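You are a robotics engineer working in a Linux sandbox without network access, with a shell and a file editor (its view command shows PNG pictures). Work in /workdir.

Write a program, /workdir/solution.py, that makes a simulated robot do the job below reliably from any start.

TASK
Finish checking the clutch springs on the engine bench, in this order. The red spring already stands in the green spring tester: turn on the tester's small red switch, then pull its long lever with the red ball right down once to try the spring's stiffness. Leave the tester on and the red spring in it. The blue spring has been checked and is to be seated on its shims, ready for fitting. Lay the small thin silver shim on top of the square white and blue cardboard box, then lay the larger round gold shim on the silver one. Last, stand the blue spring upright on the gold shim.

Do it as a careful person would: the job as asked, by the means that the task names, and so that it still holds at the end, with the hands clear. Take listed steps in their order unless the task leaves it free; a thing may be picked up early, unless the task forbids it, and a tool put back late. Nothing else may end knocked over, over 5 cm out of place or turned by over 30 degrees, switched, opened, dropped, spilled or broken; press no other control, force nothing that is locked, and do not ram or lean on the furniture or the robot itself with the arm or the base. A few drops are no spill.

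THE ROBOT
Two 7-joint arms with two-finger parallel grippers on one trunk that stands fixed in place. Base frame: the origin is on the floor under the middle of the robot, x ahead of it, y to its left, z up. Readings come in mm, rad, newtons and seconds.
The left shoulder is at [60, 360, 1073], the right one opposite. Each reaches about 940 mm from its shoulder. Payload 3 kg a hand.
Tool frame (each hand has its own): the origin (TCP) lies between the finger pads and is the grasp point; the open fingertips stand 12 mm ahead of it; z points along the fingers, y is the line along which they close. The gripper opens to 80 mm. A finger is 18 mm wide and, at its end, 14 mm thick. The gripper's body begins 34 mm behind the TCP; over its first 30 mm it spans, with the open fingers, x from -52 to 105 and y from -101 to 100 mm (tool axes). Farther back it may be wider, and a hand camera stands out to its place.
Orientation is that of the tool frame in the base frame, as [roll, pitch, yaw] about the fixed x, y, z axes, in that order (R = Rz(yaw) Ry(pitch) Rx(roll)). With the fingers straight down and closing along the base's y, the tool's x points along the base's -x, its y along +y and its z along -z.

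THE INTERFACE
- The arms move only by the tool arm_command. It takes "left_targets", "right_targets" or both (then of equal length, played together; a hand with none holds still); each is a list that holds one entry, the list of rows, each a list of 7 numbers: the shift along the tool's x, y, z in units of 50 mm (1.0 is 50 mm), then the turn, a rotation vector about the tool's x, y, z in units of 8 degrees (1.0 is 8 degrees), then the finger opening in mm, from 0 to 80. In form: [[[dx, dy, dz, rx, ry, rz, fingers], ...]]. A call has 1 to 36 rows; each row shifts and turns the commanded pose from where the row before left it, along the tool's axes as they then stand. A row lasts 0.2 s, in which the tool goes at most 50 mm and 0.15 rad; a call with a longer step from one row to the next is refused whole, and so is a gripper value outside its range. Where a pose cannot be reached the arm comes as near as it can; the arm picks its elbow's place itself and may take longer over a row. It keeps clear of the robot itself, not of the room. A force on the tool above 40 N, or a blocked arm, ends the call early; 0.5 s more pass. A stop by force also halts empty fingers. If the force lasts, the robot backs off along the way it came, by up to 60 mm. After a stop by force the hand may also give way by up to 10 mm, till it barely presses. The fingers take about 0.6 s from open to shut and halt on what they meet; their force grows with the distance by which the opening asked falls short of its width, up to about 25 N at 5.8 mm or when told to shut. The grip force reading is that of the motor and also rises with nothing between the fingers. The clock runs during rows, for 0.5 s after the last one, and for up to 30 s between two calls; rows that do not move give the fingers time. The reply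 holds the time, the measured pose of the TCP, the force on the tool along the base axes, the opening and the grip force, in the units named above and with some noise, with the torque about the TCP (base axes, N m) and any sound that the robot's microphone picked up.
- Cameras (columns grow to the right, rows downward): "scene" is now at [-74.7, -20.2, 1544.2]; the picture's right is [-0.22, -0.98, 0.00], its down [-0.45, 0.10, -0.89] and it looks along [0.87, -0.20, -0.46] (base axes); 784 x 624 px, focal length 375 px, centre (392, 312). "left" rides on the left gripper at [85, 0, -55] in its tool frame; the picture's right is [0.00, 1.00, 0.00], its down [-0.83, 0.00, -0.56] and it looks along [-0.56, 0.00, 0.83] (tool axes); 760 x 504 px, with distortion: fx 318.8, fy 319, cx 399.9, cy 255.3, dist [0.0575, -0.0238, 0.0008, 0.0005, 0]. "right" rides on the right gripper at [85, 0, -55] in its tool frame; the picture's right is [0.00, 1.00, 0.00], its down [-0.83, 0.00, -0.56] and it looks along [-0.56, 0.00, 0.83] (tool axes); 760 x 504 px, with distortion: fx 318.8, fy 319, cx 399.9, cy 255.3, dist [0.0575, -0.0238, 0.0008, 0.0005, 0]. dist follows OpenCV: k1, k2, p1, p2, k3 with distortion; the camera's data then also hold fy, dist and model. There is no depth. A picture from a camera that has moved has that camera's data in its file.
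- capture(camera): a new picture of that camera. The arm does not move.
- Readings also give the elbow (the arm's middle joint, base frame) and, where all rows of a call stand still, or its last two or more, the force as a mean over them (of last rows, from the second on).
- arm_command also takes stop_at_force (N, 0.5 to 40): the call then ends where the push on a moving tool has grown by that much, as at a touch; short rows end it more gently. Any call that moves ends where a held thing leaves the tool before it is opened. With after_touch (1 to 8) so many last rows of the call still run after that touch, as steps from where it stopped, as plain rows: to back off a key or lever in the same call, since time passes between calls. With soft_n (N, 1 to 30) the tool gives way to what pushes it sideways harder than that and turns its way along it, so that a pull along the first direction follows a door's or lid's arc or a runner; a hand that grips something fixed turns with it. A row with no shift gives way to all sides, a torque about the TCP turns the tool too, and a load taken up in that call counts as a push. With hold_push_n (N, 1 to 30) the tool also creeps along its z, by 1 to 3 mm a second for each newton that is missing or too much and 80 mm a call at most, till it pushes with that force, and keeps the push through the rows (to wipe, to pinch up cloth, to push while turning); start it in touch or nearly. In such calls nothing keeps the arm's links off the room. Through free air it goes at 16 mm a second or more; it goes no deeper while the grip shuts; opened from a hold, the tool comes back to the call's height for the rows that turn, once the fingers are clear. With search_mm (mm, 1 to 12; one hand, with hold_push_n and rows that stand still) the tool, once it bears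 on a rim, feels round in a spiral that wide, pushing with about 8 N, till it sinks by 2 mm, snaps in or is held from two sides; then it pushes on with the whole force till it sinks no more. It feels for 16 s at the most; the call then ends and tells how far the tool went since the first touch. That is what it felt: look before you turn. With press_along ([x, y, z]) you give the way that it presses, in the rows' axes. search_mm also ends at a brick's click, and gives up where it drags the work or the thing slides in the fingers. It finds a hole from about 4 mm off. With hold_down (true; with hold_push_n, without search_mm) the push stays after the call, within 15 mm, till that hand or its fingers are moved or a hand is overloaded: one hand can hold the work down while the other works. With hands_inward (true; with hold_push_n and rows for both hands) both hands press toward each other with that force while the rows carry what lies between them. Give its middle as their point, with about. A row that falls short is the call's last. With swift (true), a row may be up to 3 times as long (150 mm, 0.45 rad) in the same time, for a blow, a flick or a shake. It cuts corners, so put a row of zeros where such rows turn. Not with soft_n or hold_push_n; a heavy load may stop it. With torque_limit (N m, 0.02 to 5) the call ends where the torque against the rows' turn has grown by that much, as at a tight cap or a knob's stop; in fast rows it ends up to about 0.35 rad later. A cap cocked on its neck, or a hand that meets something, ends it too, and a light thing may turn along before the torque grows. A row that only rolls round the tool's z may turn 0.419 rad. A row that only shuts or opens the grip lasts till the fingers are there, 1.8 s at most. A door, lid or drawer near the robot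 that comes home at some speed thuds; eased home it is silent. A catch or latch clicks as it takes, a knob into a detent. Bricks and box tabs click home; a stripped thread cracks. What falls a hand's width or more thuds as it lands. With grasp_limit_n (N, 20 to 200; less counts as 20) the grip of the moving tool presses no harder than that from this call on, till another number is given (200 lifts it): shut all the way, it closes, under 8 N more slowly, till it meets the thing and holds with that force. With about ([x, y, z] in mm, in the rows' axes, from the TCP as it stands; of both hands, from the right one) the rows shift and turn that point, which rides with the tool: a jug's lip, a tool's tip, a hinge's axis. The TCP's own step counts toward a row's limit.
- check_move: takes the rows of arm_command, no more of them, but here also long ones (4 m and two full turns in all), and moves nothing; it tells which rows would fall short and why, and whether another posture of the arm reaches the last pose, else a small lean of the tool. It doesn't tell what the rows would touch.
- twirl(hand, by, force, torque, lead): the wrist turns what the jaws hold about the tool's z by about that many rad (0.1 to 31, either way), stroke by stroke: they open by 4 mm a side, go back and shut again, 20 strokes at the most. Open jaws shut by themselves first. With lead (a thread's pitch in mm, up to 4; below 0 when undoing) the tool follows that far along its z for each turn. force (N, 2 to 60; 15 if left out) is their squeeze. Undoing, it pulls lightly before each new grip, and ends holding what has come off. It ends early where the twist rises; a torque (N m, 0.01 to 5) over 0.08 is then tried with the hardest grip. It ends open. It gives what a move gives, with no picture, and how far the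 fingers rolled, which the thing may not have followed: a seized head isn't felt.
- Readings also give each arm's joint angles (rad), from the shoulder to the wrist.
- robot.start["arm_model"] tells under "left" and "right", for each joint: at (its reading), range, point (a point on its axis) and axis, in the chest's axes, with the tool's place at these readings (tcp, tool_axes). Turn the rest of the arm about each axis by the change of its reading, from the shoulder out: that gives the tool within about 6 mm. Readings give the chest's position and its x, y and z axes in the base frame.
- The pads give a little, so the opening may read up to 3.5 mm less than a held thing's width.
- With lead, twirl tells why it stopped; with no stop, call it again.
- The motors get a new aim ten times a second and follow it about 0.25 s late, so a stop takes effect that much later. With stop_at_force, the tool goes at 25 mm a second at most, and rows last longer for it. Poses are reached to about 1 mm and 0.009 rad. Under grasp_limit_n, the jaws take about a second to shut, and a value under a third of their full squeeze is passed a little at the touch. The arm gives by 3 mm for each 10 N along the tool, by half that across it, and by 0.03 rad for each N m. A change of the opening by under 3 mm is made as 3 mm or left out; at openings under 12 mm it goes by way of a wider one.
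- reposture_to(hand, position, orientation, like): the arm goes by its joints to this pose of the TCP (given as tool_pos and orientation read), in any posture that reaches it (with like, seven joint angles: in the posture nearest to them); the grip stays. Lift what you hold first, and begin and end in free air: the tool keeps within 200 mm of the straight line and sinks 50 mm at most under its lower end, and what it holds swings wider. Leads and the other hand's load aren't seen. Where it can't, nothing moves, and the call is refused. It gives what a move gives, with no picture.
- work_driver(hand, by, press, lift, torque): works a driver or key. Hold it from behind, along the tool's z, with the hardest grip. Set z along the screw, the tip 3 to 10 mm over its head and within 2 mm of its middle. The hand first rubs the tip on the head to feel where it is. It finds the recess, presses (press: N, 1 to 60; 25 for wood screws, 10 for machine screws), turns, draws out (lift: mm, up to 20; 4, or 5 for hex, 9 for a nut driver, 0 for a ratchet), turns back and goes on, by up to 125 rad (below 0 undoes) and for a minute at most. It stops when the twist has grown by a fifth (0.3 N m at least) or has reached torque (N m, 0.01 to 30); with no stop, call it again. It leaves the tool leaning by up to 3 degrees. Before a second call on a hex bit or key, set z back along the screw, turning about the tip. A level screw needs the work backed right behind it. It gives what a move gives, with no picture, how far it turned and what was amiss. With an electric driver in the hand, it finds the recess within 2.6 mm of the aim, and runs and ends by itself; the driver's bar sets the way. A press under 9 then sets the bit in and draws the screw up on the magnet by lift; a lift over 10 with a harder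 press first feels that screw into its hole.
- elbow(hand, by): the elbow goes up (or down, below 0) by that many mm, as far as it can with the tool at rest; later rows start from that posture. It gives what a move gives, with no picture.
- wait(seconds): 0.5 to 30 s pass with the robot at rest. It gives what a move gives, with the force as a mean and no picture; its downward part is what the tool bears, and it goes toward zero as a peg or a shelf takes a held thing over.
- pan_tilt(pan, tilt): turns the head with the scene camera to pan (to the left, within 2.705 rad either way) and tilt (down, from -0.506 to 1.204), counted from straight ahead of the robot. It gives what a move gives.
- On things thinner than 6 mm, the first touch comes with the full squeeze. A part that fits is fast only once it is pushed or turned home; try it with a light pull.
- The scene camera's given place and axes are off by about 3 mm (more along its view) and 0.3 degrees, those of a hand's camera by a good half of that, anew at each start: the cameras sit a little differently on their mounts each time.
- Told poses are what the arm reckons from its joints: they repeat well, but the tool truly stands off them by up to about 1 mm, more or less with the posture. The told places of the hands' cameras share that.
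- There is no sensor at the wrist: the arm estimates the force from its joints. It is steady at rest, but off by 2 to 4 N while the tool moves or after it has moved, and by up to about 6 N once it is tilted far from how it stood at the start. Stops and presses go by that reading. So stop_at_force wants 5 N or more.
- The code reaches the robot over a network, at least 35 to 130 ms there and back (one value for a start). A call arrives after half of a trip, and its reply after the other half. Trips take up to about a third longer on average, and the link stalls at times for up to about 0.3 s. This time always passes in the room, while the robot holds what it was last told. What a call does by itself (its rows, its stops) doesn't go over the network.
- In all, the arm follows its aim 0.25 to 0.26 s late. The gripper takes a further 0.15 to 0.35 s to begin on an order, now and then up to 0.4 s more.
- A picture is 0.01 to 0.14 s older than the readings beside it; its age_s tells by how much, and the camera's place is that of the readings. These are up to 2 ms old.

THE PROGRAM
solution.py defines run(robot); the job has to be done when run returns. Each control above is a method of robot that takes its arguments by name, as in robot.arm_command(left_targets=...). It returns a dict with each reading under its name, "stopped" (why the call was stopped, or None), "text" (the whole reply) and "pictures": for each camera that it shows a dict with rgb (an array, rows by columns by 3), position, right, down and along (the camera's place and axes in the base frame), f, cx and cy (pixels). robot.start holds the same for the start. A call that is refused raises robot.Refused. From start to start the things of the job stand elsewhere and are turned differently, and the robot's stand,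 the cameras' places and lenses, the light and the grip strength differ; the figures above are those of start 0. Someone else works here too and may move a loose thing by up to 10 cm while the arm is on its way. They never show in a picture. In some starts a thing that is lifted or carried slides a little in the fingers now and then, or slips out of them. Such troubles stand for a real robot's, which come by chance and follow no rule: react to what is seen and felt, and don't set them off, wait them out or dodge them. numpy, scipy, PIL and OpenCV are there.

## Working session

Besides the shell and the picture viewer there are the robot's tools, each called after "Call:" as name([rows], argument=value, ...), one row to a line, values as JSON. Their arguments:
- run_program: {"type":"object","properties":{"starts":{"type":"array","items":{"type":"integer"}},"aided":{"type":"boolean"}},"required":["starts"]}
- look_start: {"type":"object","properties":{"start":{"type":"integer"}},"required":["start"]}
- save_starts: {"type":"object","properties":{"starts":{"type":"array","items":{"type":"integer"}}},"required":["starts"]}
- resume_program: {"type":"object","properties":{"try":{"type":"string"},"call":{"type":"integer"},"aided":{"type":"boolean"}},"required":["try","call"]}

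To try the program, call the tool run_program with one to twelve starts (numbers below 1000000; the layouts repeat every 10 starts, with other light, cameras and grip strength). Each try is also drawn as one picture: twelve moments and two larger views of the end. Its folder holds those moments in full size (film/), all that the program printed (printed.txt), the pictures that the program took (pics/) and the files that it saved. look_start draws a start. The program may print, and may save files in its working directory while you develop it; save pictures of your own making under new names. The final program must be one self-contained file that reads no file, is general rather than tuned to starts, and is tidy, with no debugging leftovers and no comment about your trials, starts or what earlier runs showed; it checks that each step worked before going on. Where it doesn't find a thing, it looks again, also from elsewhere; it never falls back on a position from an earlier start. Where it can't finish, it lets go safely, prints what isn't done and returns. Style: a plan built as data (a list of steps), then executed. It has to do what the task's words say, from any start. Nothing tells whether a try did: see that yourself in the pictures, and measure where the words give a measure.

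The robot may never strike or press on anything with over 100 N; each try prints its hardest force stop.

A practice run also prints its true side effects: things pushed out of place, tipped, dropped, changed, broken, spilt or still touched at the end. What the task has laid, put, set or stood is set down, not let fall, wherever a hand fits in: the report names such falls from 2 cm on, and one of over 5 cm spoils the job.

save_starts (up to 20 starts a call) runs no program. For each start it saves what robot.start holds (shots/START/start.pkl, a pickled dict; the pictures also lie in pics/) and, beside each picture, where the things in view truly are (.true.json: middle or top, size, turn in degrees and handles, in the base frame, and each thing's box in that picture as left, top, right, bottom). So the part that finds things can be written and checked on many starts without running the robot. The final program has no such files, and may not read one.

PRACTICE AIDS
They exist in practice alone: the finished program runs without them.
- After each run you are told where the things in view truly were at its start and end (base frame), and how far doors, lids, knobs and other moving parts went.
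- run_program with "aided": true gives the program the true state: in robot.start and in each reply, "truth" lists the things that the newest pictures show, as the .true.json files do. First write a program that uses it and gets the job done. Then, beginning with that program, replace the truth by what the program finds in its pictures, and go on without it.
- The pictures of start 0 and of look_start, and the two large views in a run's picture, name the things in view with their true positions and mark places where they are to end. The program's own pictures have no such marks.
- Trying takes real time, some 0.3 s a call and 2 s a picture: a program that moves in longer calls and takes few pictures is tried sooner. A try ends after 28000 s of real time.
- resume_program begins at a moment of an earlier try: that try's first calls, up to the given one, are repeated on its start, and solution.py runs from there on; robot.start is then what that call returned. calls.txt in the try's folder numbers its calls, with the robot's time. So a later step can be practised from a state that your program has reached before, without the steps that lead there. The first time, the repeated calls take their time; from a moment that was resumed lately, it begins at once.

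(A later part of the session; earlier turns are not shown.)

View /workdir/v/a.png

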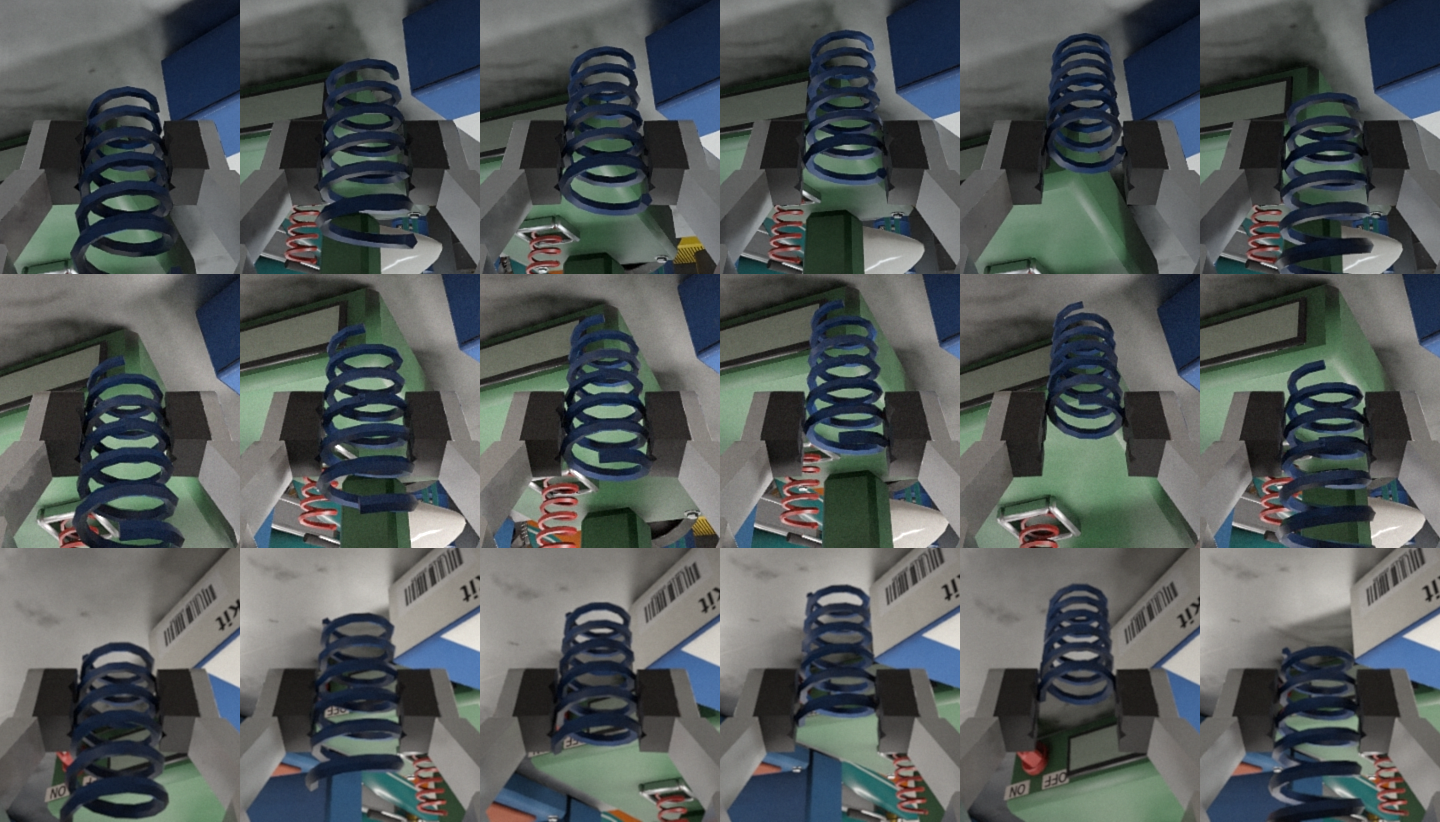

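```bash
cd /workdir && ls && wc -l part_*.py && cat build.sh && cat part_head.py && cat dbg.py
```

```text
base.py
build.sh
camu.py
crop.py
data.py
dbg.py
ex1.py
ex2.py
ex3.py
ex4.py
ex5.py
ex6.py
exp1.py
exp2.py
exp3.py
exp4.py
exp5.py
exp6.py
lg.py
mont.py
motion0.py
part_arm.py
part_head.py
part_job1.py
part_job2.py
part_run.py
part_vision.py
pics
runs
shots
solution.py
start0
summ.py
t_box.py
t_h.py
t_in.py
t_k.py
t_ph.py
t_shim.py
t_sil.py
t_slide.py
t_spr.py
t_v.py
test_tail1.py
tv.py
v
  169 part_arm.py
  110 part_head.py
  112 part_job1.py
  436 part_job2.py
   32 part_run.py
  370 part_vision.py
 1229 total
#!/bin/bash
cd /workdir; cat part_head.py part_vision.py part_arm.py part_job1.py part_job2.py part_run.py "$@" > solution.py; python3 -m pyflakes solution.py 2>/dev/null; python3 -c "import ast;ast.parse(open('solution.py').read())"
"""Checks the red clutch spring on the tester and seats the blue spring on its shims.

Lengths are in mm, angles in degrees and forces in newtons, all in the robot's base frame.
"""
from collections import namedtuple
from contextlib import suppress
from itertools import product

import cv2
import numpy as np
from scipy.optimize import minimize
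from scipy.spatial.transform import Rotation

# ------------------------------------------------------------------ sizes of the things

BENCH = 880.0
UP = np.array([0.0, 0.0, 1.0])

Thing = namedtuple("Thing", "name radius height colour")
BOX = Thing("box", 85.0, 50.0, "blue")
SILVER = Thing("silver shim", 12.0, 2.0, "grey")
GOLD = Thing("gold shim", 19.5, 6.0, "yellow")
SPRING = Thing("blue spring", 12.5, 50.0, "blue")
SILVER_LABEL, GOLD_HOLE = 7.0, 2.8

# Rectangles are (x0, x1, y0, y1). The box's origin is its middle; the tester's origin is on
# the bench under the root of its switch, with x running back into the tester.
BOX_TOP = (-85, 85, -85, 85)
BOX_BAND = (-85, -51, -85, 85)
BOX_BRAND = (-37, 69, 44, 63)
BOX_TEXT = [(-38, 73, 28, 32), (-36, 73, -9, 8), (19, 70, -74, -59)]
TESTER_BASE, TESTER_BASE_HEIGHT = (0, 200, -30, 130), 45.0
TESTER_COLUMN, TESTER_HEIGHT = (65, 200, -15, 90), 420.0
CABINET, CABINET_HEIGHT = (200, 400, 130, 900), 320.0
WORK_AREA = (-210, -70, 0, 520)
SWITCH = np.array([0.0, 0.0, 22.0])
LEVER_PIVOT = np.array([120.0, 5.0, 200.0])
LEVER_LENGTH, LEVER_REST, BALL_RADIUS = 220.5, 15.0, 17.0

Place = namedtuple("Place", "origin yaw")
Sighting = namedtuple("Sighting", "centre axis score")


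class Trouble(Exception):
    """A step cannot be completed."""


class Setback(Trouble):
    """An attempt has failed, but another one may succeed."""


def turn(axis, degrees):
    return Rotation.from_euler(axis, degrees, degrees=True).as_matrix()


def heading(degrees):
    return turn("z", degrees)[:, 0]


def bearing(vector):
    return np.degrees(np.arctan2(vector[1], vector[0]))


def at(point, z):
    return np.array([point[0], point[1], z])


def apart(a, b):
    """Horizontal distance between two points."""
    return np.hypot(a[0] - b[0], a[1] - b[1])


def to_base(place, points):
    return place.origin + np.asarray(points, float) @ turn("z", place.yaw).T


def to_local(place, points):
    return (np.asarray(points, float) - place.origin) @ turn("z", place.yaw)


def corners(rect, *heights):
    return np.array(list(product(rect[:2], rect[2:], heights)), float)


def outside(rect, points):
    """Horizontal distance of points from a rectangle, below zero within it."""
    dx = np.maximum(rect[0] - points[..., 0], points[..., 0] - rect[1])
    dy = np.maximum(rect[2] - points[..., 1], points[..., 1] - rect[3])
    return np.hypot(np.maximum(dx, 0), np.maximum(dy, 0)) + np.minimum(np.maximum(dx, dy), 0)


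def circle(centre, axis, radius, angles):
    """Points round an axis at a column of angles in radians."""
    u = np.cross(axis, [0.48, 0.6, 0.64])
    u /= np.linalg.norm(u)
    return centre + radius * (np.cos(angles) * u + np.sin(angles) * np.cross(axis, u))


def cylinder(centre, axis, radius, length):
    """Points on both rims of a cylinder."""
    rim = circle(centre, axis, radius, np.linspace(0, 2 * np.pi, 24, endpoint=False)[:, None])
    return np.vstack([rim - axis * length / 2, rim + axis * length / 2])


def grid(centre, half, step):
    """A level square of points; rows run along x and columns along y."""
    ticks = np.arange(-round(half / step), round(half / step) + 1) * step
    x, y = np.meshgrid(ticks, ticks, indexing="ij")
    return np.dstack([x, y, np.zeros_like(x)]) + centre



# ---- debug wrapper
import time as _time
np.set_printoptions(precision=1, suppress=True, linewidth=200)
_LOG = open('trace.txt', 'w')
def _fmt(v):
    if isinstance(v, Sighting): return 'S(%s %s %.2f)' % (v.centre.round(1), 'up' if v.axis[2] > .5 else round(bearing(v.axis)), v.score)
    if isinstance(v, Thing): return v.name
    if isinstance(v, View): return 'view%d' % v.n
    if isinstance(v, Place): return 'P(%s %.1f)' % (v.origin.round(1), v.yaw)
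    if isinstance(v, (list, tuple)): return '[' + ','.join(_fmt(x) for x in v[:2]) + ']'
    if isinstance(v, (float, np.floating)): return '%.2f' % v
    if callable(v): return 'f'
    return str(v)
def _wrap(owner, name, args=True):
    f = owner[name] if isinstance(owner, dict) else getattr(owner, name)
    def g(*a, **k):
        shown = a if isinstance(owner, dict) else a[1:]
        try:
            r = f(*a, **k)
        except Exception as e:
            print(name, 'raised', repr(e)[:150], file=_LOG, flush=True); raise
        print(name, ' '.join(_fmt(x) for x in shown) if args else '', '->', _fmt(r), file=_LOG, flush=True)
        return r
    if isinstance(owner, dict): owner[name] = g
    else: setattr(owner, name, g)
_N = [0]; _POSES = []
_look = Arm.look
def _look2(self):
    v = _look(self); _N[0] += 1; v.n = _N[0]
    _POSES.append((self.position, self.rotation, self.width))
    import pickle; pickle.dump(_POSES, open('poses.pkl', 'wb'))
    return v
Arm.look = _look2
for _n in ('recognise', 'in_hand', 'find_seat', 'plan_grasp', 'free_spot', 'inspect', 'touch_down', 'stand_up', 'find_things'): _wrap(Stacker, _n)
for _n in ('feel_down', 'grip'): _wrap(Arm, _n)
for _n in ('press_down', 'is_on', 'measure'): _wrap(Tester, _n)
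for _n in ('find_layout', 'find_shims', 'fit_coils'): _wrap(globals(), _n, False)
_send = Arm.send
def _send2(self, rows, **o):
    _send(self, rows, **o)
    if self.reply['stopped'] and 'as much as was asked' not in self.reply['stopped']:
        print('STOP', self.position, self.reply['stopped'][:120], file=_LOG, flush=True)
Arm.send = _send2
```

```bash
cd /workdir && cat part_job2.py
```

```text
# ------------------------------------------------------------------ the stack

LAYERS = [SILVER, GOLD, SPRING]
OPENING = {SILVER: 40.0, GOLD: 56.0, SPRING: 54.0}
SURE_SCORE = {SILVER: 0.33, GOLD: 0.4, SPRING: 0.55}
TOLERANCE = {SILVER: 30.0, GOLD: 5.0, SPRING: 6.5}
LEANS = (0, 8, 15, 22)
CARRY_GAP = 14.0  # between a carried thing and the top of the stack
HELD_COILS_BIAS = 2.5  # how much too far from the camera the coils of a held spring seem
BENCH_SQUARE = ([620, 140], 440)
SURVEYS = [
    [(500, 420, 1150), (500, 170, 1150), (500, -80, 1150)],
    [(440, 480, 1090), (440, 290, 1090), (440, 100, 1090), (440, -90, 1090), (440, -250, 1110)],
    [(600, -20, 1090), (620, 170, 1090), (640, 360, 1090), (600, 550, 1110)],
]

Grasp = namedtuple("Grasp", "thing centre axis")  # centre and axis are in the tool frame


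def standing(axis):
    return abs(axis[2]) > 0.5


def half_height(thing, axis):
    return thing.height / 2 if standing(axis) else thing.radius


def layer_below(thing):
    return LAYERS[LAYERS.index(thing) - 1] if thing is not LAYERS[0] else None


def seat_height(thing):
    """The height at which a layer of the stack rests."""
    return BENCH + BOX.height + sum(layer.height for layer in LAYERS[:LAYERS.index(thing)])


class Stacker:
    """Finds the box, the shims and the blue spring, and stacks them.

    The first arm does the stacking; the second one only brings it what is out of its reach.
    """

    def __init__(self, arms, tester):
        self.arms, self.arm, self.tester = arms, arms[0], tester
        self.box, self.overview, self.seen = None, [], {}
        self.grasp, self.failed_grasps, self.spring_stood = None, [], np.zeros(3)

    # Planning the hand's poses.

    def obstacles(self, level, ignore=None):
        """What is known to rise above a level."""
        tester = self.tester.place
        known = [Obstacle(tester, TESTER_BASE, 0, BENCH + TESTER_BASE_HEIGHT),
                 Obstacle(tester, TESTER_COLUMN, 20, BENCH + TESTER_HEIGHT),
                 Obstacle(tester, CABINET, 0, BENCH + CABINET_HEIGHT)]
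        if self.box:
            known.append(Obstacle(self.box, BOX_TOP, 0, BENCH + BOX.height))
        for thing, (centre, axis, _) in self.seen.items():
            if thing is not ignore:
                radius = thing.radius + 4 if standing(axis) else thing.height / 2 + 4
                known.append(Obstacle(Place(centre, 0), (0, 0, 0, 0), radius, centre[2] + half_height(thing, axis)))
        return [obstacle for obstacle in known if obstacle.top > level + 1]

    def stance(self, point, build, obstacles, opening=80.0, leans=LEANS, yaws=None, cost=lambda where: 0):
        """The best of the poses build(yaw, lean) at a point: in reach, clear of things and little turned."""
        azimuth, options = self.arm.azimuth(point), []
        for yaw, lean in product(azimuth + np.arange(-180, 181, 15) if yaws is None else yaws, leans):
            where = build(yaw, lean)
            if self.arm.reaches(where) and self.arm.reaches(shifted(where, 60 * UP)):
                squeeze = max(14 - clearance([where], opening, obstacles), 0) / 4
                options.append((abs(yaw - azimuth) / 90 + abs(lean) / 20 + squeeze ** 2 + cost(where), where))
        if not options:
            raise Setback("a place is out of reach")
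        return min(options, key=lambda option: option[0])[1]

    def holding(self, bottom, yaw, lean):
        """The pose that has the middle of the held thing's underside at a point."""
        thing, centre, axis = self.grasp
        where = pose(bottom, yaw, lean)
        return shifted(where, half_height(thing, axes(where) @ axis) * UP - axes(where) @ centre)

    def cruise_height(self):
        """The hand's height on its way; what it holds goes just clear of the stack, so that it cannot fall far."""
        if not self.grasp:
            return BENCH + 102
        return self.holding((seat_height(self.grasp.thing) + CARRY_GAP) * UP, *self.arm.pose[3:5])[2]

    def travel(self, goal, **options):
        """Goes to a pose, over the low things and round the tall ones."""
        start, end = (raised(where, max(where[2], self.cruise_height())) for where in (self.arm.pose, goal))
        obstacles = self.obstacles(BENCH + 70)

        def room(via):
            return min(clearance(between(start, via, 30) + between(via, end, 30), 80, obstacles), 20)

        via = max((shifted((start + end) / 2, -back * heading(0)) for back in (0, 70, 140)), key=room)
        self.arm.go(start, via, end, goal, step=30 if self.grasp else 40, **options)

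    def take_arm(self, arm):
        if arm is not self.arm:
            self.arm.park()
            self.arm = arm

    # Finding things.

    def survey(self, stations):
        """Looks over the whole bench, and finds the box anew."""
        self.take_arm(self.arms[0])
        self.overview = []
        for station in sorted(stations, key=lambda station: apart(station, self.arm.pose)):
            self.travel(pose(station, 0, 8), opening=80)
            self.overview.append(self.arm.look())
        self.follow_box(find_layout(self.overview, BOX_LAYOUT, *BENCH_SQUARE, range(0, 360, 5), 0.5))

    def follow_box(self, box):
        """Takes up a sighting of the box; returns whether it has moved, with what lies on it."""
        moved = bool(box and self.box and apart(box.origin, self.box.origin) > 15)
        for thing, sighting in self.seen.items():
            if moved and sighting.centre[2] > BENCH + BOX.height:
                self.seen[thing] = sighting._replace(centre=to_base(box, to_local(self.box, sighting.centre)))
        self.box = box if moved or not self.box else self.box
        return moved

    def find_things(self):
        for stations in SURVEYS:
            self.survey(stations)
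            if self.box:
                for thing in LAYERS:
                    for sighting in self.sightings(thing, self.overview, *BENCH_SQUARE)[:1]:
                        self.seen[thing] = sighting
                return
        raise Trouble("the box was not found")

    def level_at(self, thing, point):
        """The height of what would bear a thing at a point."""
        below = self.seen.get(layer_below(thing))
        if outside(BOX_TOP, to_local(self.box, at(point, 0))) > 0:
            return BENCH
        return seat_height(thing) if below and apart(below.centre, point) < 16 else BENCH + BOX.height

    def sightings(self, thing, views, centre, half):
        """Where a thing may be within a square, on the bench, the box or the stack, the likeliest first."""
        points = grid(at(centre, 0), half, 10).reshape(-1, 3)
        levels, found = np.array([self.level_at(thing, point) for point in points]), []
        for level in set(levels):
            low, high = points[levels == level].min(axis=0), points[levels == level].max(axis=0)
            square = ((low + high) / 2, min((high - low).max() / 2 + 10, half))
            candidates = (find_springs(views, level, *square, self.box) if thing is SPRING
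                          else find_shims(views, thing, level, *square))
            found += [sighting for sighting in candidates if abs(self.level_at(thing, sighting.centre) - level) < 10]
        return sorted(found, key=lambda sighting: -sighting.score)

    def recognise(self, thing, view, centre, half):
        """The sighting of a thing in a near view, or None if it is not surely there."""
        found = self.sightings(thing, [view], centre, half)
        if thing is SPRING:
            postures = {(standing(sighting.axis), round(sighting.centre[2])): sighting for sighting in reversed(found)}
            found = [refine_spring(view, self.box, sighting) for sighting in postures.values()]
        return max((sighting for sighting in found if sighting.score > SURE_SCORE[thing]),
                   key=lambda sighting: sighting.score, default=None)

    def guesses(self, thing):
        """Where to look for a thing: where it was last, then wherever new surveys suggest."""
        if thing in self.seen:
            yield self.seen.pop(thing).centre
        for stations in SURVEYS:
            self.survey(stations)
            for sighting in self.sightings(thing, self.overview, *BENCH_SQUARE)[:3]:
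                yield sighting.centre

    def look_down_on(self, thing, point):
        level = self.level_at(thing, point)
        able = [arm for arm in self.arms if arm.reaches(pose(at(point, level + 80), arm.azimuth(point), LEANS[-1]))]
        self.take_arm((able or self.arms)[0])
        self.travel(self.stance(point, lambda yaw, lean: pose(at(point, level + 120) - 20 * heading(yaw), yaw, lean),
                                self.obstacles(level + 60)), opening=80)
        return self.arm.look()

    def locate(self, thing):
        """Finds a thing and returns a near view of it."""
        for point in self.guesses(thing):
            with suppress(Setback):
                for _ in range(2):
                    view = self.look_down_on(thing, point)
                    sighting = self.recognise(thing, view, point, 20) or self.recognise(thing, view, point, 120)
                    if not sighting:
                        break
                    if apart(sighting.centre, point) < 30:
                        self.seen[thing] = sighting
                        return view
                    point = sighting.centre
        raise Trouble(f"the {thing.name} was not found")

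    def free_spot(self):
        """The barest place on the front of the bench, in reach of this arm and of the one that stacks."""
        tester = self.tester.place
        points = grid(to_base(tester, [-140, 260, 0]), 380, 2.0)
        clutter = clutter_map(self.overview, points, 2.0)
        crowding = spread(clutter, 55) + 3 * spread(clutter, 28)
        for obstacle in self.obstacles(BENCH):
            crowding += 0.3 * ramp(-outside(obstacle.rect, to_local(obstacle.place, points)), -130, 0) ** 2
        crowding[outside(WORK_AREA, to_local(tester, points)) > 0] = np.inf
        for arm in (self.arm, self.arms[0]):
            crowding[np.linalg.norm((points - arm.shoulder)[..., :2], axis=2) > 720] = np.inf
        return points[np.unravel_index(crowding.argmin(), crowding.shape)]

    # Picking up and setting down.

    def plan_grasp(self, thing, view):
        """The pose in which to close the fingers, with room for them beside the thing."""
        (centre, axis, _), opening = self.seen[thing], OPENING[thing]
        level = centre[2] - half_height(thing, axis)
        points = grid(at(centre, level), 110, 1.0)
        itself, = view.sample(points, view.cover([cylinder(centre, axis, thing.radius + 5, thing.height + 5)]))
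        clutter = cv2.GaussianBlur(clutter_map([view], points, 1.0) * (1 - itself), (0, 0), 1.5) * (level < BENCH + 1)

        def build(yaw, lean):
            if thing is SPRING:
                return pose(at(centre, level + 23), yaw, lean)
            back = 12 * np.sin(np.radians(lean)) - 4 * min(lean / 8, 1)
            return pose(at(centre, level + tip_depth(lean)) - back * heading(yaw), yaw, lean)

        def cost(where):
            x, y = np.abs(to_local(Place(where[:3], where[3]), points)[..., :2]).transpose(2, 0, 1)
            under_fingers = clutter[(x < 13) & (y > opening / 2 - 3) & (y < opening / 2 + 18)].mean()
            under_body = clutter[(x < 22) & (y < 104)].mean()
            failures = sum(abs((where[3] - yaw + 45) % 90 - 45) < 25 for yaw, _ in self.failed_grasps)
            return 40 * under_fingers + 3 * under_body + 3 * failures

        yaws = None if standing(axis) else bearing(axis) + np.arange(-360, 361, 180)
        return self.stance(centre, build, self.obstacles(level, thing), opening, self.leans_for(thing), yaws, cost)

    def leans_for(self, thing):
        """The leans of the hand with which a layer's seat is in reach."""
        arm = self.arms[0]
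        azimuth = arm.azimuth(self.box.origin)
        viewpoint = at(self.box.origin, seat_height(thing) + 100) + 35 * heading(azimuth)
        return [lean for lean in LEANS if arm.reaches(pose(viewpoint, azimuth, lean))] or LEANS[-1:]

    def pick(self, thing):
        """Finds a thing, checks from just above that it is still there, and takes it."""
        where = self.plan_grasp(thing, self.locate(thing))
        planned = self.seen[thing]
        hover = planned.centre[2] - half_height(thing, planned.axis) + 75
        self.travel(raised(where, hover), opening=OPENING[thing])
        sighting = self.recognise(thing, self.arm.look(), planned.centre, 10)
        if not sighting or apart(sighting.centre, planned.centre) > 9 or abs(sighting.axis @ planned.axis) < 0.95:
            raise Setback(f"the {thing.name} is no longer where it was")
        self.seen[thing] = sighting
        where = shifted(where, at(sighting.centre - planned.centre, 0))
        self.arm.go(raised(where, hover - 5), step=8)
        self.reach_down(thing, where)
        self.close_on(thing)

    def reach_down(self, thing, where):
        """Lowers the open fingers round a thing; round a shim, till they touch what it lies on."""
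        if thing is SPRING:
            gap = 0.0 if self.arm.move(where, step=5, stop_at_force=8) else self.arm.position[2] - where[2]
        else:
            gap = self.arm.feel_down(where[2]) or 0.0
        on_a_pad = gap < 20 and any(abs(gap - earlier) < 1 for _, earlier in self.failed_grasps)
        if gap > min(thing.height / 2 + 1.5, 6) and not on_a_pad:
            self.failed_grasps.append((where[3], gap))
            raise Setback(f"something is in the way beside the {thing.name}")

    def close_on(self, thing):
        """Shuts the fingers, checks the width of what they hold, and lifts it."""
        arm, (centre, axis, _) = self.arm, self.seen[thing]
        excess = arm.grip(0) - 2 * thing.radius
        if excess < -5 or excess > (3.5 if len(self.failed_grasps) < 2 else 12):
            self.failed_grasps.append((arm.pose[3], 0.0))
            arm.grip(OPENING[thing])
            raise Setback(f"the fingers did not close squarely on the {thing.name}")
        if thing is not SPRING:
            centre = at(centre, max(centre[2], arm.position[2] - tip_depth(arm.pose[4]) + thing.height / 2))
        elif standing(axis):
            self.spring_stood = centre
        elif axis @ (centre - self.spring_stood) < 0:
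            axis = -axis  # a spring topples with its top away from where it stood
        self.grasp = Grasp(thing, arm.rotation.T @ (centre - arm.position) * [1, 0, 1], arm.rotation.T @ axis)
        self.failed_grasps = []
        del self.seen[thing]
        arm.go(shifted(arm.pose, 16 * UP), step=8)

    def let_go_of(self):
        """Notes where the held thing has left the fingers."""
        (thing, centre, axis), tool = self.grasp, self.arm.rotation
        self.grasp, self.seen[thing] = None, Sighting(self.arm.position + tool @ centre, tool @ axis, 0.0)
        return thing

    def check_grasp(self):
        if self.grasp and self.arm.width < 2 * self.grasp.thing.radius - 6:
            raise Setback(f"the {self.let_go_of().name} slipped out of the fingers")

    def touch_down(self, goal):
        """Lowers the held thing till it rests; returns how far it had slid down in the fingers."""
        self.arm.go(raised(goal, self.arm.pose[2]), step=8)
        slid = self.arm.feel_down(goal[2])
        self.check_grasp()
        if slid is None or slid > self.grasp.thing.height / 2 + 4:
            raise Setback(f"the {self.grasp.thing.name} did not come to rest at the expected height")
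        self.grasp = self.grasp._replace(centre=self.grasp.centre - slid * self.arm.rotation[2])
        return slid

    def release(self):
        self.arm.grip(OPENING[self.let_go_of()])
        self.arm.go(shifted(self.arm.pose, 20 * UP), shifted(self.arm.pose, 55 * UP), step=10)

    def set_aside(self, twists=None):
        """Sets the held thing down on a bare part of the bench."""
        spot = self.free_spot()
        goal = self.stance(spot, lambda yaw, lean: self.holding(spot, yaw, lean), self.obstacles(BENCH),
                           OPENING[self.grasp.thing], [self.arm.pose[4]], twists and self.arm.azimuth(spot) + twists)
        self.travel(shifted(goal, 20 * UP))
        self.touch_down(goal)
        self.release()

    def stand_up(self):
        """Lays the fallen spring where there is room, grips it again at a slant, and turns it upright."""
        arm = self.arm
        top_ahead = self.grasp.axis[0] < 0
        self.set_aside([-90 * arm.sign if top_ahead else 90 * arm.sign])
        laid = self.seen[SPRING]
        sighting = self.recognise(SPRING, arm.look(), laid.centre, 10)
        if not sighting or abs(sighting.axis @ laid.axis) < 0.95:
            raise Setback("the fallen spring is not where it was laid")
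        yaw = arm.azimuth(laid.centre) - 90 * arm.sign
        self.seen[SPRING] = laid._replace(centre=sighting.centre, axis=heading(yaw))
        self.spring_stood = sighting.centre - 50 * heading(yaw)
        where = pose(at(sighting.centre, BENCH + 17) + 12 * heading(yaw), yaw, -52)
        arm.go(raised(arm.pose, BENCH + 110), pose(at(where, BENCH + 110), yaw), raised(where, BENCH + 90),
               raised(where, BENCH + 55))
        self.reach_down(SPRING, where)
        self.close_on(SPRING)
        upright = self.holding(at(sighting.centre, BENCH), yaw, 38)
        arm.go(raised(arm.pose, upright[2] + 12), shifted(upright, 12 * UP), step=15)
        self.touch_down(upright)
        self.release()
        arm.go(pose(at(arm.pose, BENCH + 130), yaw))

    # Stacking.

    def in_hand(self, view):
        """Where the centre of the held thing is: where it was gripped, unless a view shows otherwise."""
        thing, tool = self.grasp.thing, self.arm.rotation
        centre = self.arm.position + tool @ self.grasp.centre
        if thing is SPRING:
            sighting = fit_coils(view, self.box, lambda p: (centre + at(tool @ at(p, 0), 0), UP), [4, 1])
            return sighting.centre + at(HELD_COILS_BIAS * tool[:, 0], 0) if sighting.score > 0.45 else centre
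        found = find_shims([view], thing, centre[2] - thing.height / 2, centre, 10)
        return found[0].centre if found and found[0].score > 0.33 and apart(found[0].centre, centre) > 4.5 else centre

    def find_seat(self, thing, view, expected):
        """The middle of what a layer is to rest on, or None if that is not in its place."""
        below = layer_below(thing)
        if below:
            for sighting in find_shims([view], below, seat_height(below), expected, 10, mirroring=True):
                if sighting.score > 0.8 * SURE_SCORE[below] and apart(sighting.centre, expected) < 7:
                    return at(sighting.centre, expected[2])
        box = find_layout([view], BOX_LAYOUT, self.box.origin, 130, self.box.yaw + np.arange(-45, 46, 5), 0.3)
        if self.follow_box(box):
            raise Setback("the box has been moved")
        return expected if box and not below else None

    def deliver(self, thing):
        """Sets the held thing on its seat, lining the two up in one picture; returns the seat."""
        arm, below = self.arm, layer_below(thing)
        expected = at(self.seen[below].centre if below else self.box.origin, seat_height(thing))
        for beyond in (25, 35):
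            self.travel(self.stance(
                expected, lambda yaw, lean: self.holding(expected + CARRY_GAP * UP + beyond * heading(yaw), yaw, lean),
                self.obstacles(expected[2]), OPENING[thing], [arm.pose[4]]))
            self.check_grasp()
            view = arm.look()
            seat = self.find_seat(thing, view, expected)
            if seat is not None:
                rest = seat + thing.height / 2 * UP
                if self.touch_down(shifted(arm.pose, rest - self.in_hand(view))) > 1.5:
                    goal = shifted(arm.pose, at(rest - self.in_hand(arm.look()), 0))
                    arm.go(shifted(arm.pose, 4 * UP), step=4)
                    self.touch_down(goal)
                self.release()
                return seat
        self.set_aside()
        self.survey(SURVEYS[0])
        if below:
            self.stack(below)
        raise Setback(f"what the {thing.name} is to rest on was not in its place")

    def inspect(self, thing, seat):
        """Checks that a layer rests on its seat, from a second side if the first leaves a doubt."""
        for twists in ([0], [-50, 50]):
            self.arm.go(self.stance(seat, lambda yaw, lean: pose(seat + 85 * UP - 10 * heading(yaw), yaw, lean),
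                                    self.obstacles(seat[2] + 60), yaws=self.arm.pose[3] + twists))
            sighting = self.recognise(thing, self.arm.look(), seat, 10)
            if sighting and standing(sighting.axis) and apart(sighting.centre, seat) < TOLERANCE[thing]:
                self.seen[thing] = sighting
                return
        raise Setback(f"the {thing.name} is not well seated")

    def stack(self, thing):
        """Puts a layer on the stack, taking it up again until it is seen to rest there."""
        for _ in range(14):
            try:
                if not self.grasp:
                    self.pick(thing)
                if not standing(self.arm.rotation @ self.grasp.axis):
                    self.stand_up()
                elif self.arm is not self.arms[0]:
                    self.set_aside()
                else:
                    return self.inspect(thing, self.deliver(thing))
            except Setback as setback:
                print(f"Trying again: {setback}")
                self.recover()
        raise Trouble(f"the {thing.name} could not be put in its place")

    def recover(self):
        """Takes stock of the fingers and rises clear."""
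        with suppress(Setback):
            self.check_grasp()
        height = self.cruise_height() if self.grasp else max(self.arm.pose[2] + 40, BENCH + 120)
        self.arm.move(raised(self.arm.pose, max(self.arm.pose[2], height)), step=15)

    def finish(self):
        """Sets down whatever is still held and takes both hands clear."""
        for _ in range(3):
            with suppress(Setback):
                self.check_grasp()
                if self.grasp:
                    self.set_aside()
        for arm in self.arms:
            with suppress(Setback):
                arm.park()
```

```bash
cd /workdir && cat part_arm.py part_job1.py part_run.py
```

```text
# ------------------------------------------------------------------ moving

def pose(point, yaw=0.0, lean=0.0, roll=0.0):
    """A pose of the tool: the fingers point down, leaning toward the yaw's heading, the camera behind."""
    return np.array([*point, yaw, lean, roll], float)


def axes(where):
    return turn("ZY", [where[3], -where[4]]) @ np.diag([-1.0, 1.0, -1.0]) @ turn("z", where[5])


def shifted(where, shift):
    return where + np.r_[shift, 0, 0, 0]


def raised(where, z):
    return pose(at(where, z), *where[3:])


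def between(start, end, step):
    """Poses from just after one to another, a step or 7 degrees apart at the most."""
    change = end - start
    count = int(np.ceil(max(np.linalg.norm(change[:3]) / step, np.abs(change[3:]).sum() / 7, 1)))
    return [start + change * k / count for k in range(1, count + 1)]


def tip_depth(lean):
    """How far the lowest edge of the fingertips is below the TCP."""
    return 12 * np.cos(np.radians(lean)) + 9 * abs(np.sin(np.radians(lean)))


def hand_points(opening):
    """Points on the fingers, body, camera and wrist, in the tool frame."""
    ring = np.linspace(0, 2 * np.pi, 12, endpoint=False)
    across = np.linspace(-102, 102, 18)
    points = [(x, side * (opening / 2 + out), z) for x, side in product((-9, 0, 9), (-1, 1))
              for out, z in ((0, 12), (14, 12), (17, -8), (27, -30))]
    points += [*product((-20, 0, 20), across, [-34]), *product((-32, 32), across, [-75])]
    points += [(85 + 19 * np.cos(a), y, -55 + 19 * np.sin(a)) for a in ring for y in (-14, 14)]
    points += [(52 * np.cos(a), 52 * np.sin(a), z) for a in ring for z in (-115, -180, -250)]
    return np.array(points, float)


Obstacle = namedtuple("Obstacle", "place rect rounding top")


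def clearance(poses, opening, obstacles):
    """The least gap between the hand at these poses and the obstacles; height counts double."""
    hand = hand_points(opening)
    points = np.vstack([where[:3] + hand @ axes(where).T for where in poses])
    return min(np.maximum(outside(o.rect, to_local(o.place, points)) - o.rounding,
                          2 * (points[:, 2] - o.top)).min() for o in obstacles)


class Arm:
    """One arm, moved by absolute poses."""

    def __init__(self, robot, side):
        self.robot, self.side, self.reply = robot, side, robot.start
        self.sign = 1 if side == "left" else -1
        self.shoulder = np.array([60.0, 360.0 * self.sign, 1073.0])
        self.rest = pose([390, 450 * self.sign, 1260])
        self.opening = 80.0
        self.pose = pose(self.position)
        self.aim = (self.position, self.rotation)

    @property
    def position(self):
        return np.array(self.reply[self.side + "_tool_pos"], float)

    @property
    def rotation(self):
        return Rotation.from_euler("xyz", self.reply[self.side + "_orientation"]).as_matrix()

    @property
    def force(self):
        return np.array(self.reply[self.side + "_contact_force"], float)

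    @property
    def width(self):
        return self.reply[self.side + "_width"]

    def azimuth(self, point):
        return bearing(point[:2] - self.shoulder[:2])

    def reaches(self, where):
        """Whether the wrist is within the arm's span and the hand's twist within its range."""
        along = axes(where)[:, 2]
        flange = where[:3] - 207 * along
        back = at(self.shoulder - flange, 0)
        back -= along * (back @ along)
        span = np.linalg.norm(flange + 88 * back / np.linalg.norm(back) - self.shoulder)
        return 280 < span < 700 and -195 <= self.sign * (where[3] - self.azimuth(where)) <= 100

    def send(self, rows, **options):
        self.reply = self.robot.arm_command(**{self.side + "_targets": [rows]}, **options)

    def move(self, *stops, step=40.0, opening=None, loaded=False, **options):
        """Goes through the poses, a step to the row; False if it was stopped or fell short."""
        self.opening = self.opening if opening is None else opening
        way = [where for start, end in zip((self.pose, *stops), stops) for where in between(start, end, step)]
        way += way[-1:] * (step > 10)
        for first in range(0, len(way), 36):
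            rows, (point, tool) = [], self.aim
            for where in way[first:first + 36]:
                twist = Rotation.from_matrix(tool.T @ axes(where)).as_rotvec(degrees=True)
                rows.append(np.r_[tool.T @ (where[:3] - point) / 50, twist / 8, self.opening].tolist())
                point, tool = where[:3], axes(where)
            start = self.pose
            self.send(rows, **options)
            self.pose, self.aim = where, (point, tool)
            if self.reply["stopped"] or (not loaded and np.linalg.norm(self.position - point) > 5):
                self.resume_from([start, *way[first:first + 36]])
                return False
        if not loaded:
            error = Rotation.from_matrix(tool.T @ self.rotation).as_rotvec()
            self.aim = ((point + self.position) / 2, tool @ Rotation.from_rotvec(0.3 * error).as_matrix())
        return True

    def go(self, *stops, **options):
        """Moves through free air."""
        if not self.move(*stops, **options):
            raise Setback(self.reply["stopped"] or "the arm fell short of its goal")

    def park(self):
        self.move(raised(self.pose, max(self.pose[2], BENCH + 170)))
        self.go(shifted(raised(self.pose, self.rest[2] - 80), min(480 - self.pose[0], 0) * heading(0)), self.rest)

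    def resume_from(self, way):
        """Takes up the measured pose after a move that ended somewhere along its way."""
        def askew(where):
            return np.degrees(Rotation.from_matrix(axes(where).T @ self.rotation).magnitude())

        nearest = min(way, key=askew)
        self.pose = pose(self.position, *nearest[3:])
        self.aim = (self.position, self.rotation)
        if askew(nearest) > 4:
            self.straighten()

    def straighten(self):
        """Turns the tool in place to the orientation that it is meant to have."""
        twist = Rotation.from_matrix(self.rotation.T @ axes(self.pose)).as_rotvec(degrees=True)
        count = int(np.linalg.norm(twist) / 6) + 1
        self.send([np.r_[0, 0, 0, twist / count / 8, self.opening].tolist()] * count)
        self.aim = (self.aim[0], axes(self.pose))

    def grip(self, opening):
        self.opening = opening
        self.send([[0, 0, 0, 0, 0, 0, float(opening)]] * 2)
        return self.width

    def feel_down(self, expected):
        """Lowers the tool until it touches; returns how far above the expected height, or None if it does not."""
        stages = [(expected + 7, 5.0, 8.0), (expected - 6, 1.0, 5.0)]
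        for depth, step, force in stages:
            if self.pose[2] > depth and not self.move(raised(self.pose, depth), step=step, stop_at_force=force):
                break
        else:
            return None
        touched = self.position[2]
        if touched > expected + 2 and self.move(raised(self.pose, touched - 3), step=0.7, stop_at_force=5):
            return self.feel_down(expected)
        return self.position[2] - expected

    def look(self):
        picture = self.robot.capture(camera=self.side)["pictures"][self.side]
        return View(picture, self.position, self.rotation, self.width)


# ------------------------------------------------------------------ the tester

class Tester:
    """Finds the spring tester and works its switch and lever with one arm."""

    def __init__(self, arm):
        self.arm, self.place = arm, None

    def find(self):
        for x, y, lean in ((500, -200, 8), (500, 30, 8), (500, -430, 8), (560, -200, 25), (380, -200, 0)):
            self.arm.move(pose([x, y, 1170], 0, lean))
            view = self.arm.look()
            place = find_layout([view], TESTER_LAYOUT, [x + 200, y], 320, range(-40, 41, 5), 0.5)
            if place and self.measure(Place(place.origin, square_up(view, place))):
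                return
        raise Trouble("the spring tester was not found")

    def measure(self, rough):
        """Locates the switch from three sides; the error of the camera's mount turns with the hand and drops out."""
        rows, origins, yaws = [], [], []
        for twist in (35, -35, 0):
            yaw = rough.yaw + twist
            self.arm.go(pose(rough.origin + 95 * UP - 40 * heading(yaw), yaw), opening=30)
            view = self.arm.look()
            origin, _, overlap = fit_switch(view, rough)
            if overlap < 0.6:
                self.arm.go(raised(self.arm.pose, BENCH + 200))
                return False
            rows.append(np.hstack([np.eye(2), turn("z", yaw)[:2, :2]]))
            origins.append(origin[:2])
            yaws.append(square_up(view, rough))
        solution = np.linalg.lstsq(np.vstack(rows), np.concatenate(origins), rcond=None)[0]
        self.place = Place(at(solution, BENCH), np.median(yaws))
        return True

    def at_switch(self, right, tip_height):
        """The hand upright, shifted to the right of the switch's axis, its fingertips above that axis."""
        return pose(to_base(self.place, SWITCH + [-19, -right, tip_height + 12]), self.place.yaw)

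    def switch_on(self):
        """The switch is too low to be turned by the wrist, so each finger turns it half of the way."""
        arm = self.arm
        for aside in (0, 2.5, -2.5, 0):
            arm.move(self.at_switch(aside - 1.5, 30), opening=30)
            arm.move(self.at_switch(aside - 1.5, -1), step=5, stop_at_force=8)
            arm.move(self.at_switch(aside - 11, -13), self.at_switch(aside - 13, -13), step=1.5, stop_at_force=10)
            arm.move(shifted(arm.pose, -8 * heading(self.place.yaw + 90)), self.at_switch(aside, 7.5), step=5)
            arm.move(self.at_switch(aside + 20, 7.5), step=1.5, stop_at_force=10)
            arm.move(self.at_switch(aside + 12, 10), self.at_switch(aside + 12, 40), step=8)
            if self.is_on():
                return
        raise Trouble("the tester did not come on")

    def is_on(self):
        """Whether the switch points to ON and the display shows figures."""
        self.arm.go(pose(to_base(self.place, [-45, 25, 110]), self.place.yaw))
        view = self.arm.look()
        _, angle, overlap = fit_switch(view, self.place)
        return overlap > 0.6 and abs((angle - 45 + 90) % 180 - 90) < 15 and shows_figures(view, self.place)

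    def ball(self, angle):
        slope = np.radians(LEVER_REST + angle)
        return to_base(self.place, LEVER_PIVOT + LEVER_LENGTH * np.array([-np.sin(slope), 0, np.cos(slope)]))

    def at_lever(self, angle, back=0.0):
        """The open hand pointing along the lever, its upper finger on the ball at this angle of pull."""
        where = pose(self.ball(angle), self.place.yaw, max(48.0, LEVER_REST + angle - 3), -90)
        return shifted(where, axes(where) @ [0, 40 - BALL_RADIUS, -back])

    def lever_state(self):
        """The angle to which the hand has come, and the force with which the lever pushes back."""
        pull = self.arm.rotation[:, 1]
        x, _, z = to_local(self.place, self.arm.position - (40 - BALL_RADIUS) * pull) - LEVER_PIVOT
        return np.degrees(np.arctan2(-x, z)) - LEVER_REST, -self.arm.force @ pull

    def pull_lever(self):
        """Takes the ball between the open fingers, pulls it down and eases it back up."""
        arm = self.arm
        standoff = pose(self.at_lever(-2, 150)[:3], self.place.yaw, 48)
        arm.go(pose(to_base(self.place, [-150, 0, 270]), self.place.yaw, 20), opening=80)
        arm.go(standoff, self.at_lever(-2, 90))
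        try:
            if not shows_ball(arm.look(), self.ball(0)):
                raise Trouble("the lever's ball was not found")
            arm.go(self.at_lever(-2, 35), step=20)
            arm.go(self.at_lever(-2), step=5, stop_at_force=12)
            angle, force = self.press_down()
            arm.move(*map(self.at_lever, np.arange(angle - 1, 50, -1)), self.at_lever(min(angle, 50)), step=2.5, loaded=True)
            arm.move(*map(self.at_lever, np.arange(min(angle, 50), -2, -2)), self.at_lever(-2), step=9, loaded=True)
        finally:
            arm.move(self.at_lever(-2, 90), step=20)
        back_up = shows_ball(arm.look(), self.ball(0))
        arm.go(standoff)
        if angle < 69 or force < 20 or not back_up:
            raise Trouble("the lever did not go right down and back up")

    def press_down(self):
        """Follows the lever's arc, slowly against the spring, till it goes no farther."""
        arm = self.arm
        free = (arm.move(*map(self.at_lever, range(0, 51, 2)), step=9, loaded=True)
                and arm.move(*map(self.at_lever, range(52, 71, 2)), step=1.6, loaded=True))
        angle, force = self.lever_state()
        for goal in np.arange(70.5, 83, 0.5):
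            if not free or force > 37:
                break
            before, free = angle, arm.move(self.at_lever(goal), step=1.0, loaded=True)
            angle, force = self.lever_state()
            if angle - before < 0.2 and angle > 71:
                break
        return angle, force


# ------------------------------------------------------------------ the job

Step = namedtuple("Step", "aim action arguments", defaults=[()])


def run(robot):
    left, right = Arm(robot, "left"), Arm(robot, "right")
    tester = Tester(right)
    stacker = Stacker([left, right], tester)
    plan = [
        Step("move the left hand out of the way", left.park),
        Step("find the spring tester", tester.find),
        Step("turn on the tester", tester.switch_on),
        Step("pull the tester's lever right down once", tester.pull_lever),
        Step("take the right hand clear", right.park),
        Step("find the box and the loose things", stacker.find_things),
        Step("lay the silver shim on the box", stacker.stack, (SILVER,)),
        Step("lay the gold shim on the silver shim", stacker.stack, (GOLD,)),
        Step("stand the blue spring on the gold shim", stacker.stack, (SPRING,)),
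        Step("take the hands clear", stacker.finish),
    ]
    for index, step in enumerate(plan):
        try:
            step.action(*step.arguments)
        except (Trouble, robot.Refused) as trouble:
            print(f"Stopped: {trouble}. Not done: " + "; ".join(later.aim for later in plan[index:]))
            with suppress(robot.Refused):
                stacker.finish()
            return
    print("The job is done.")
```

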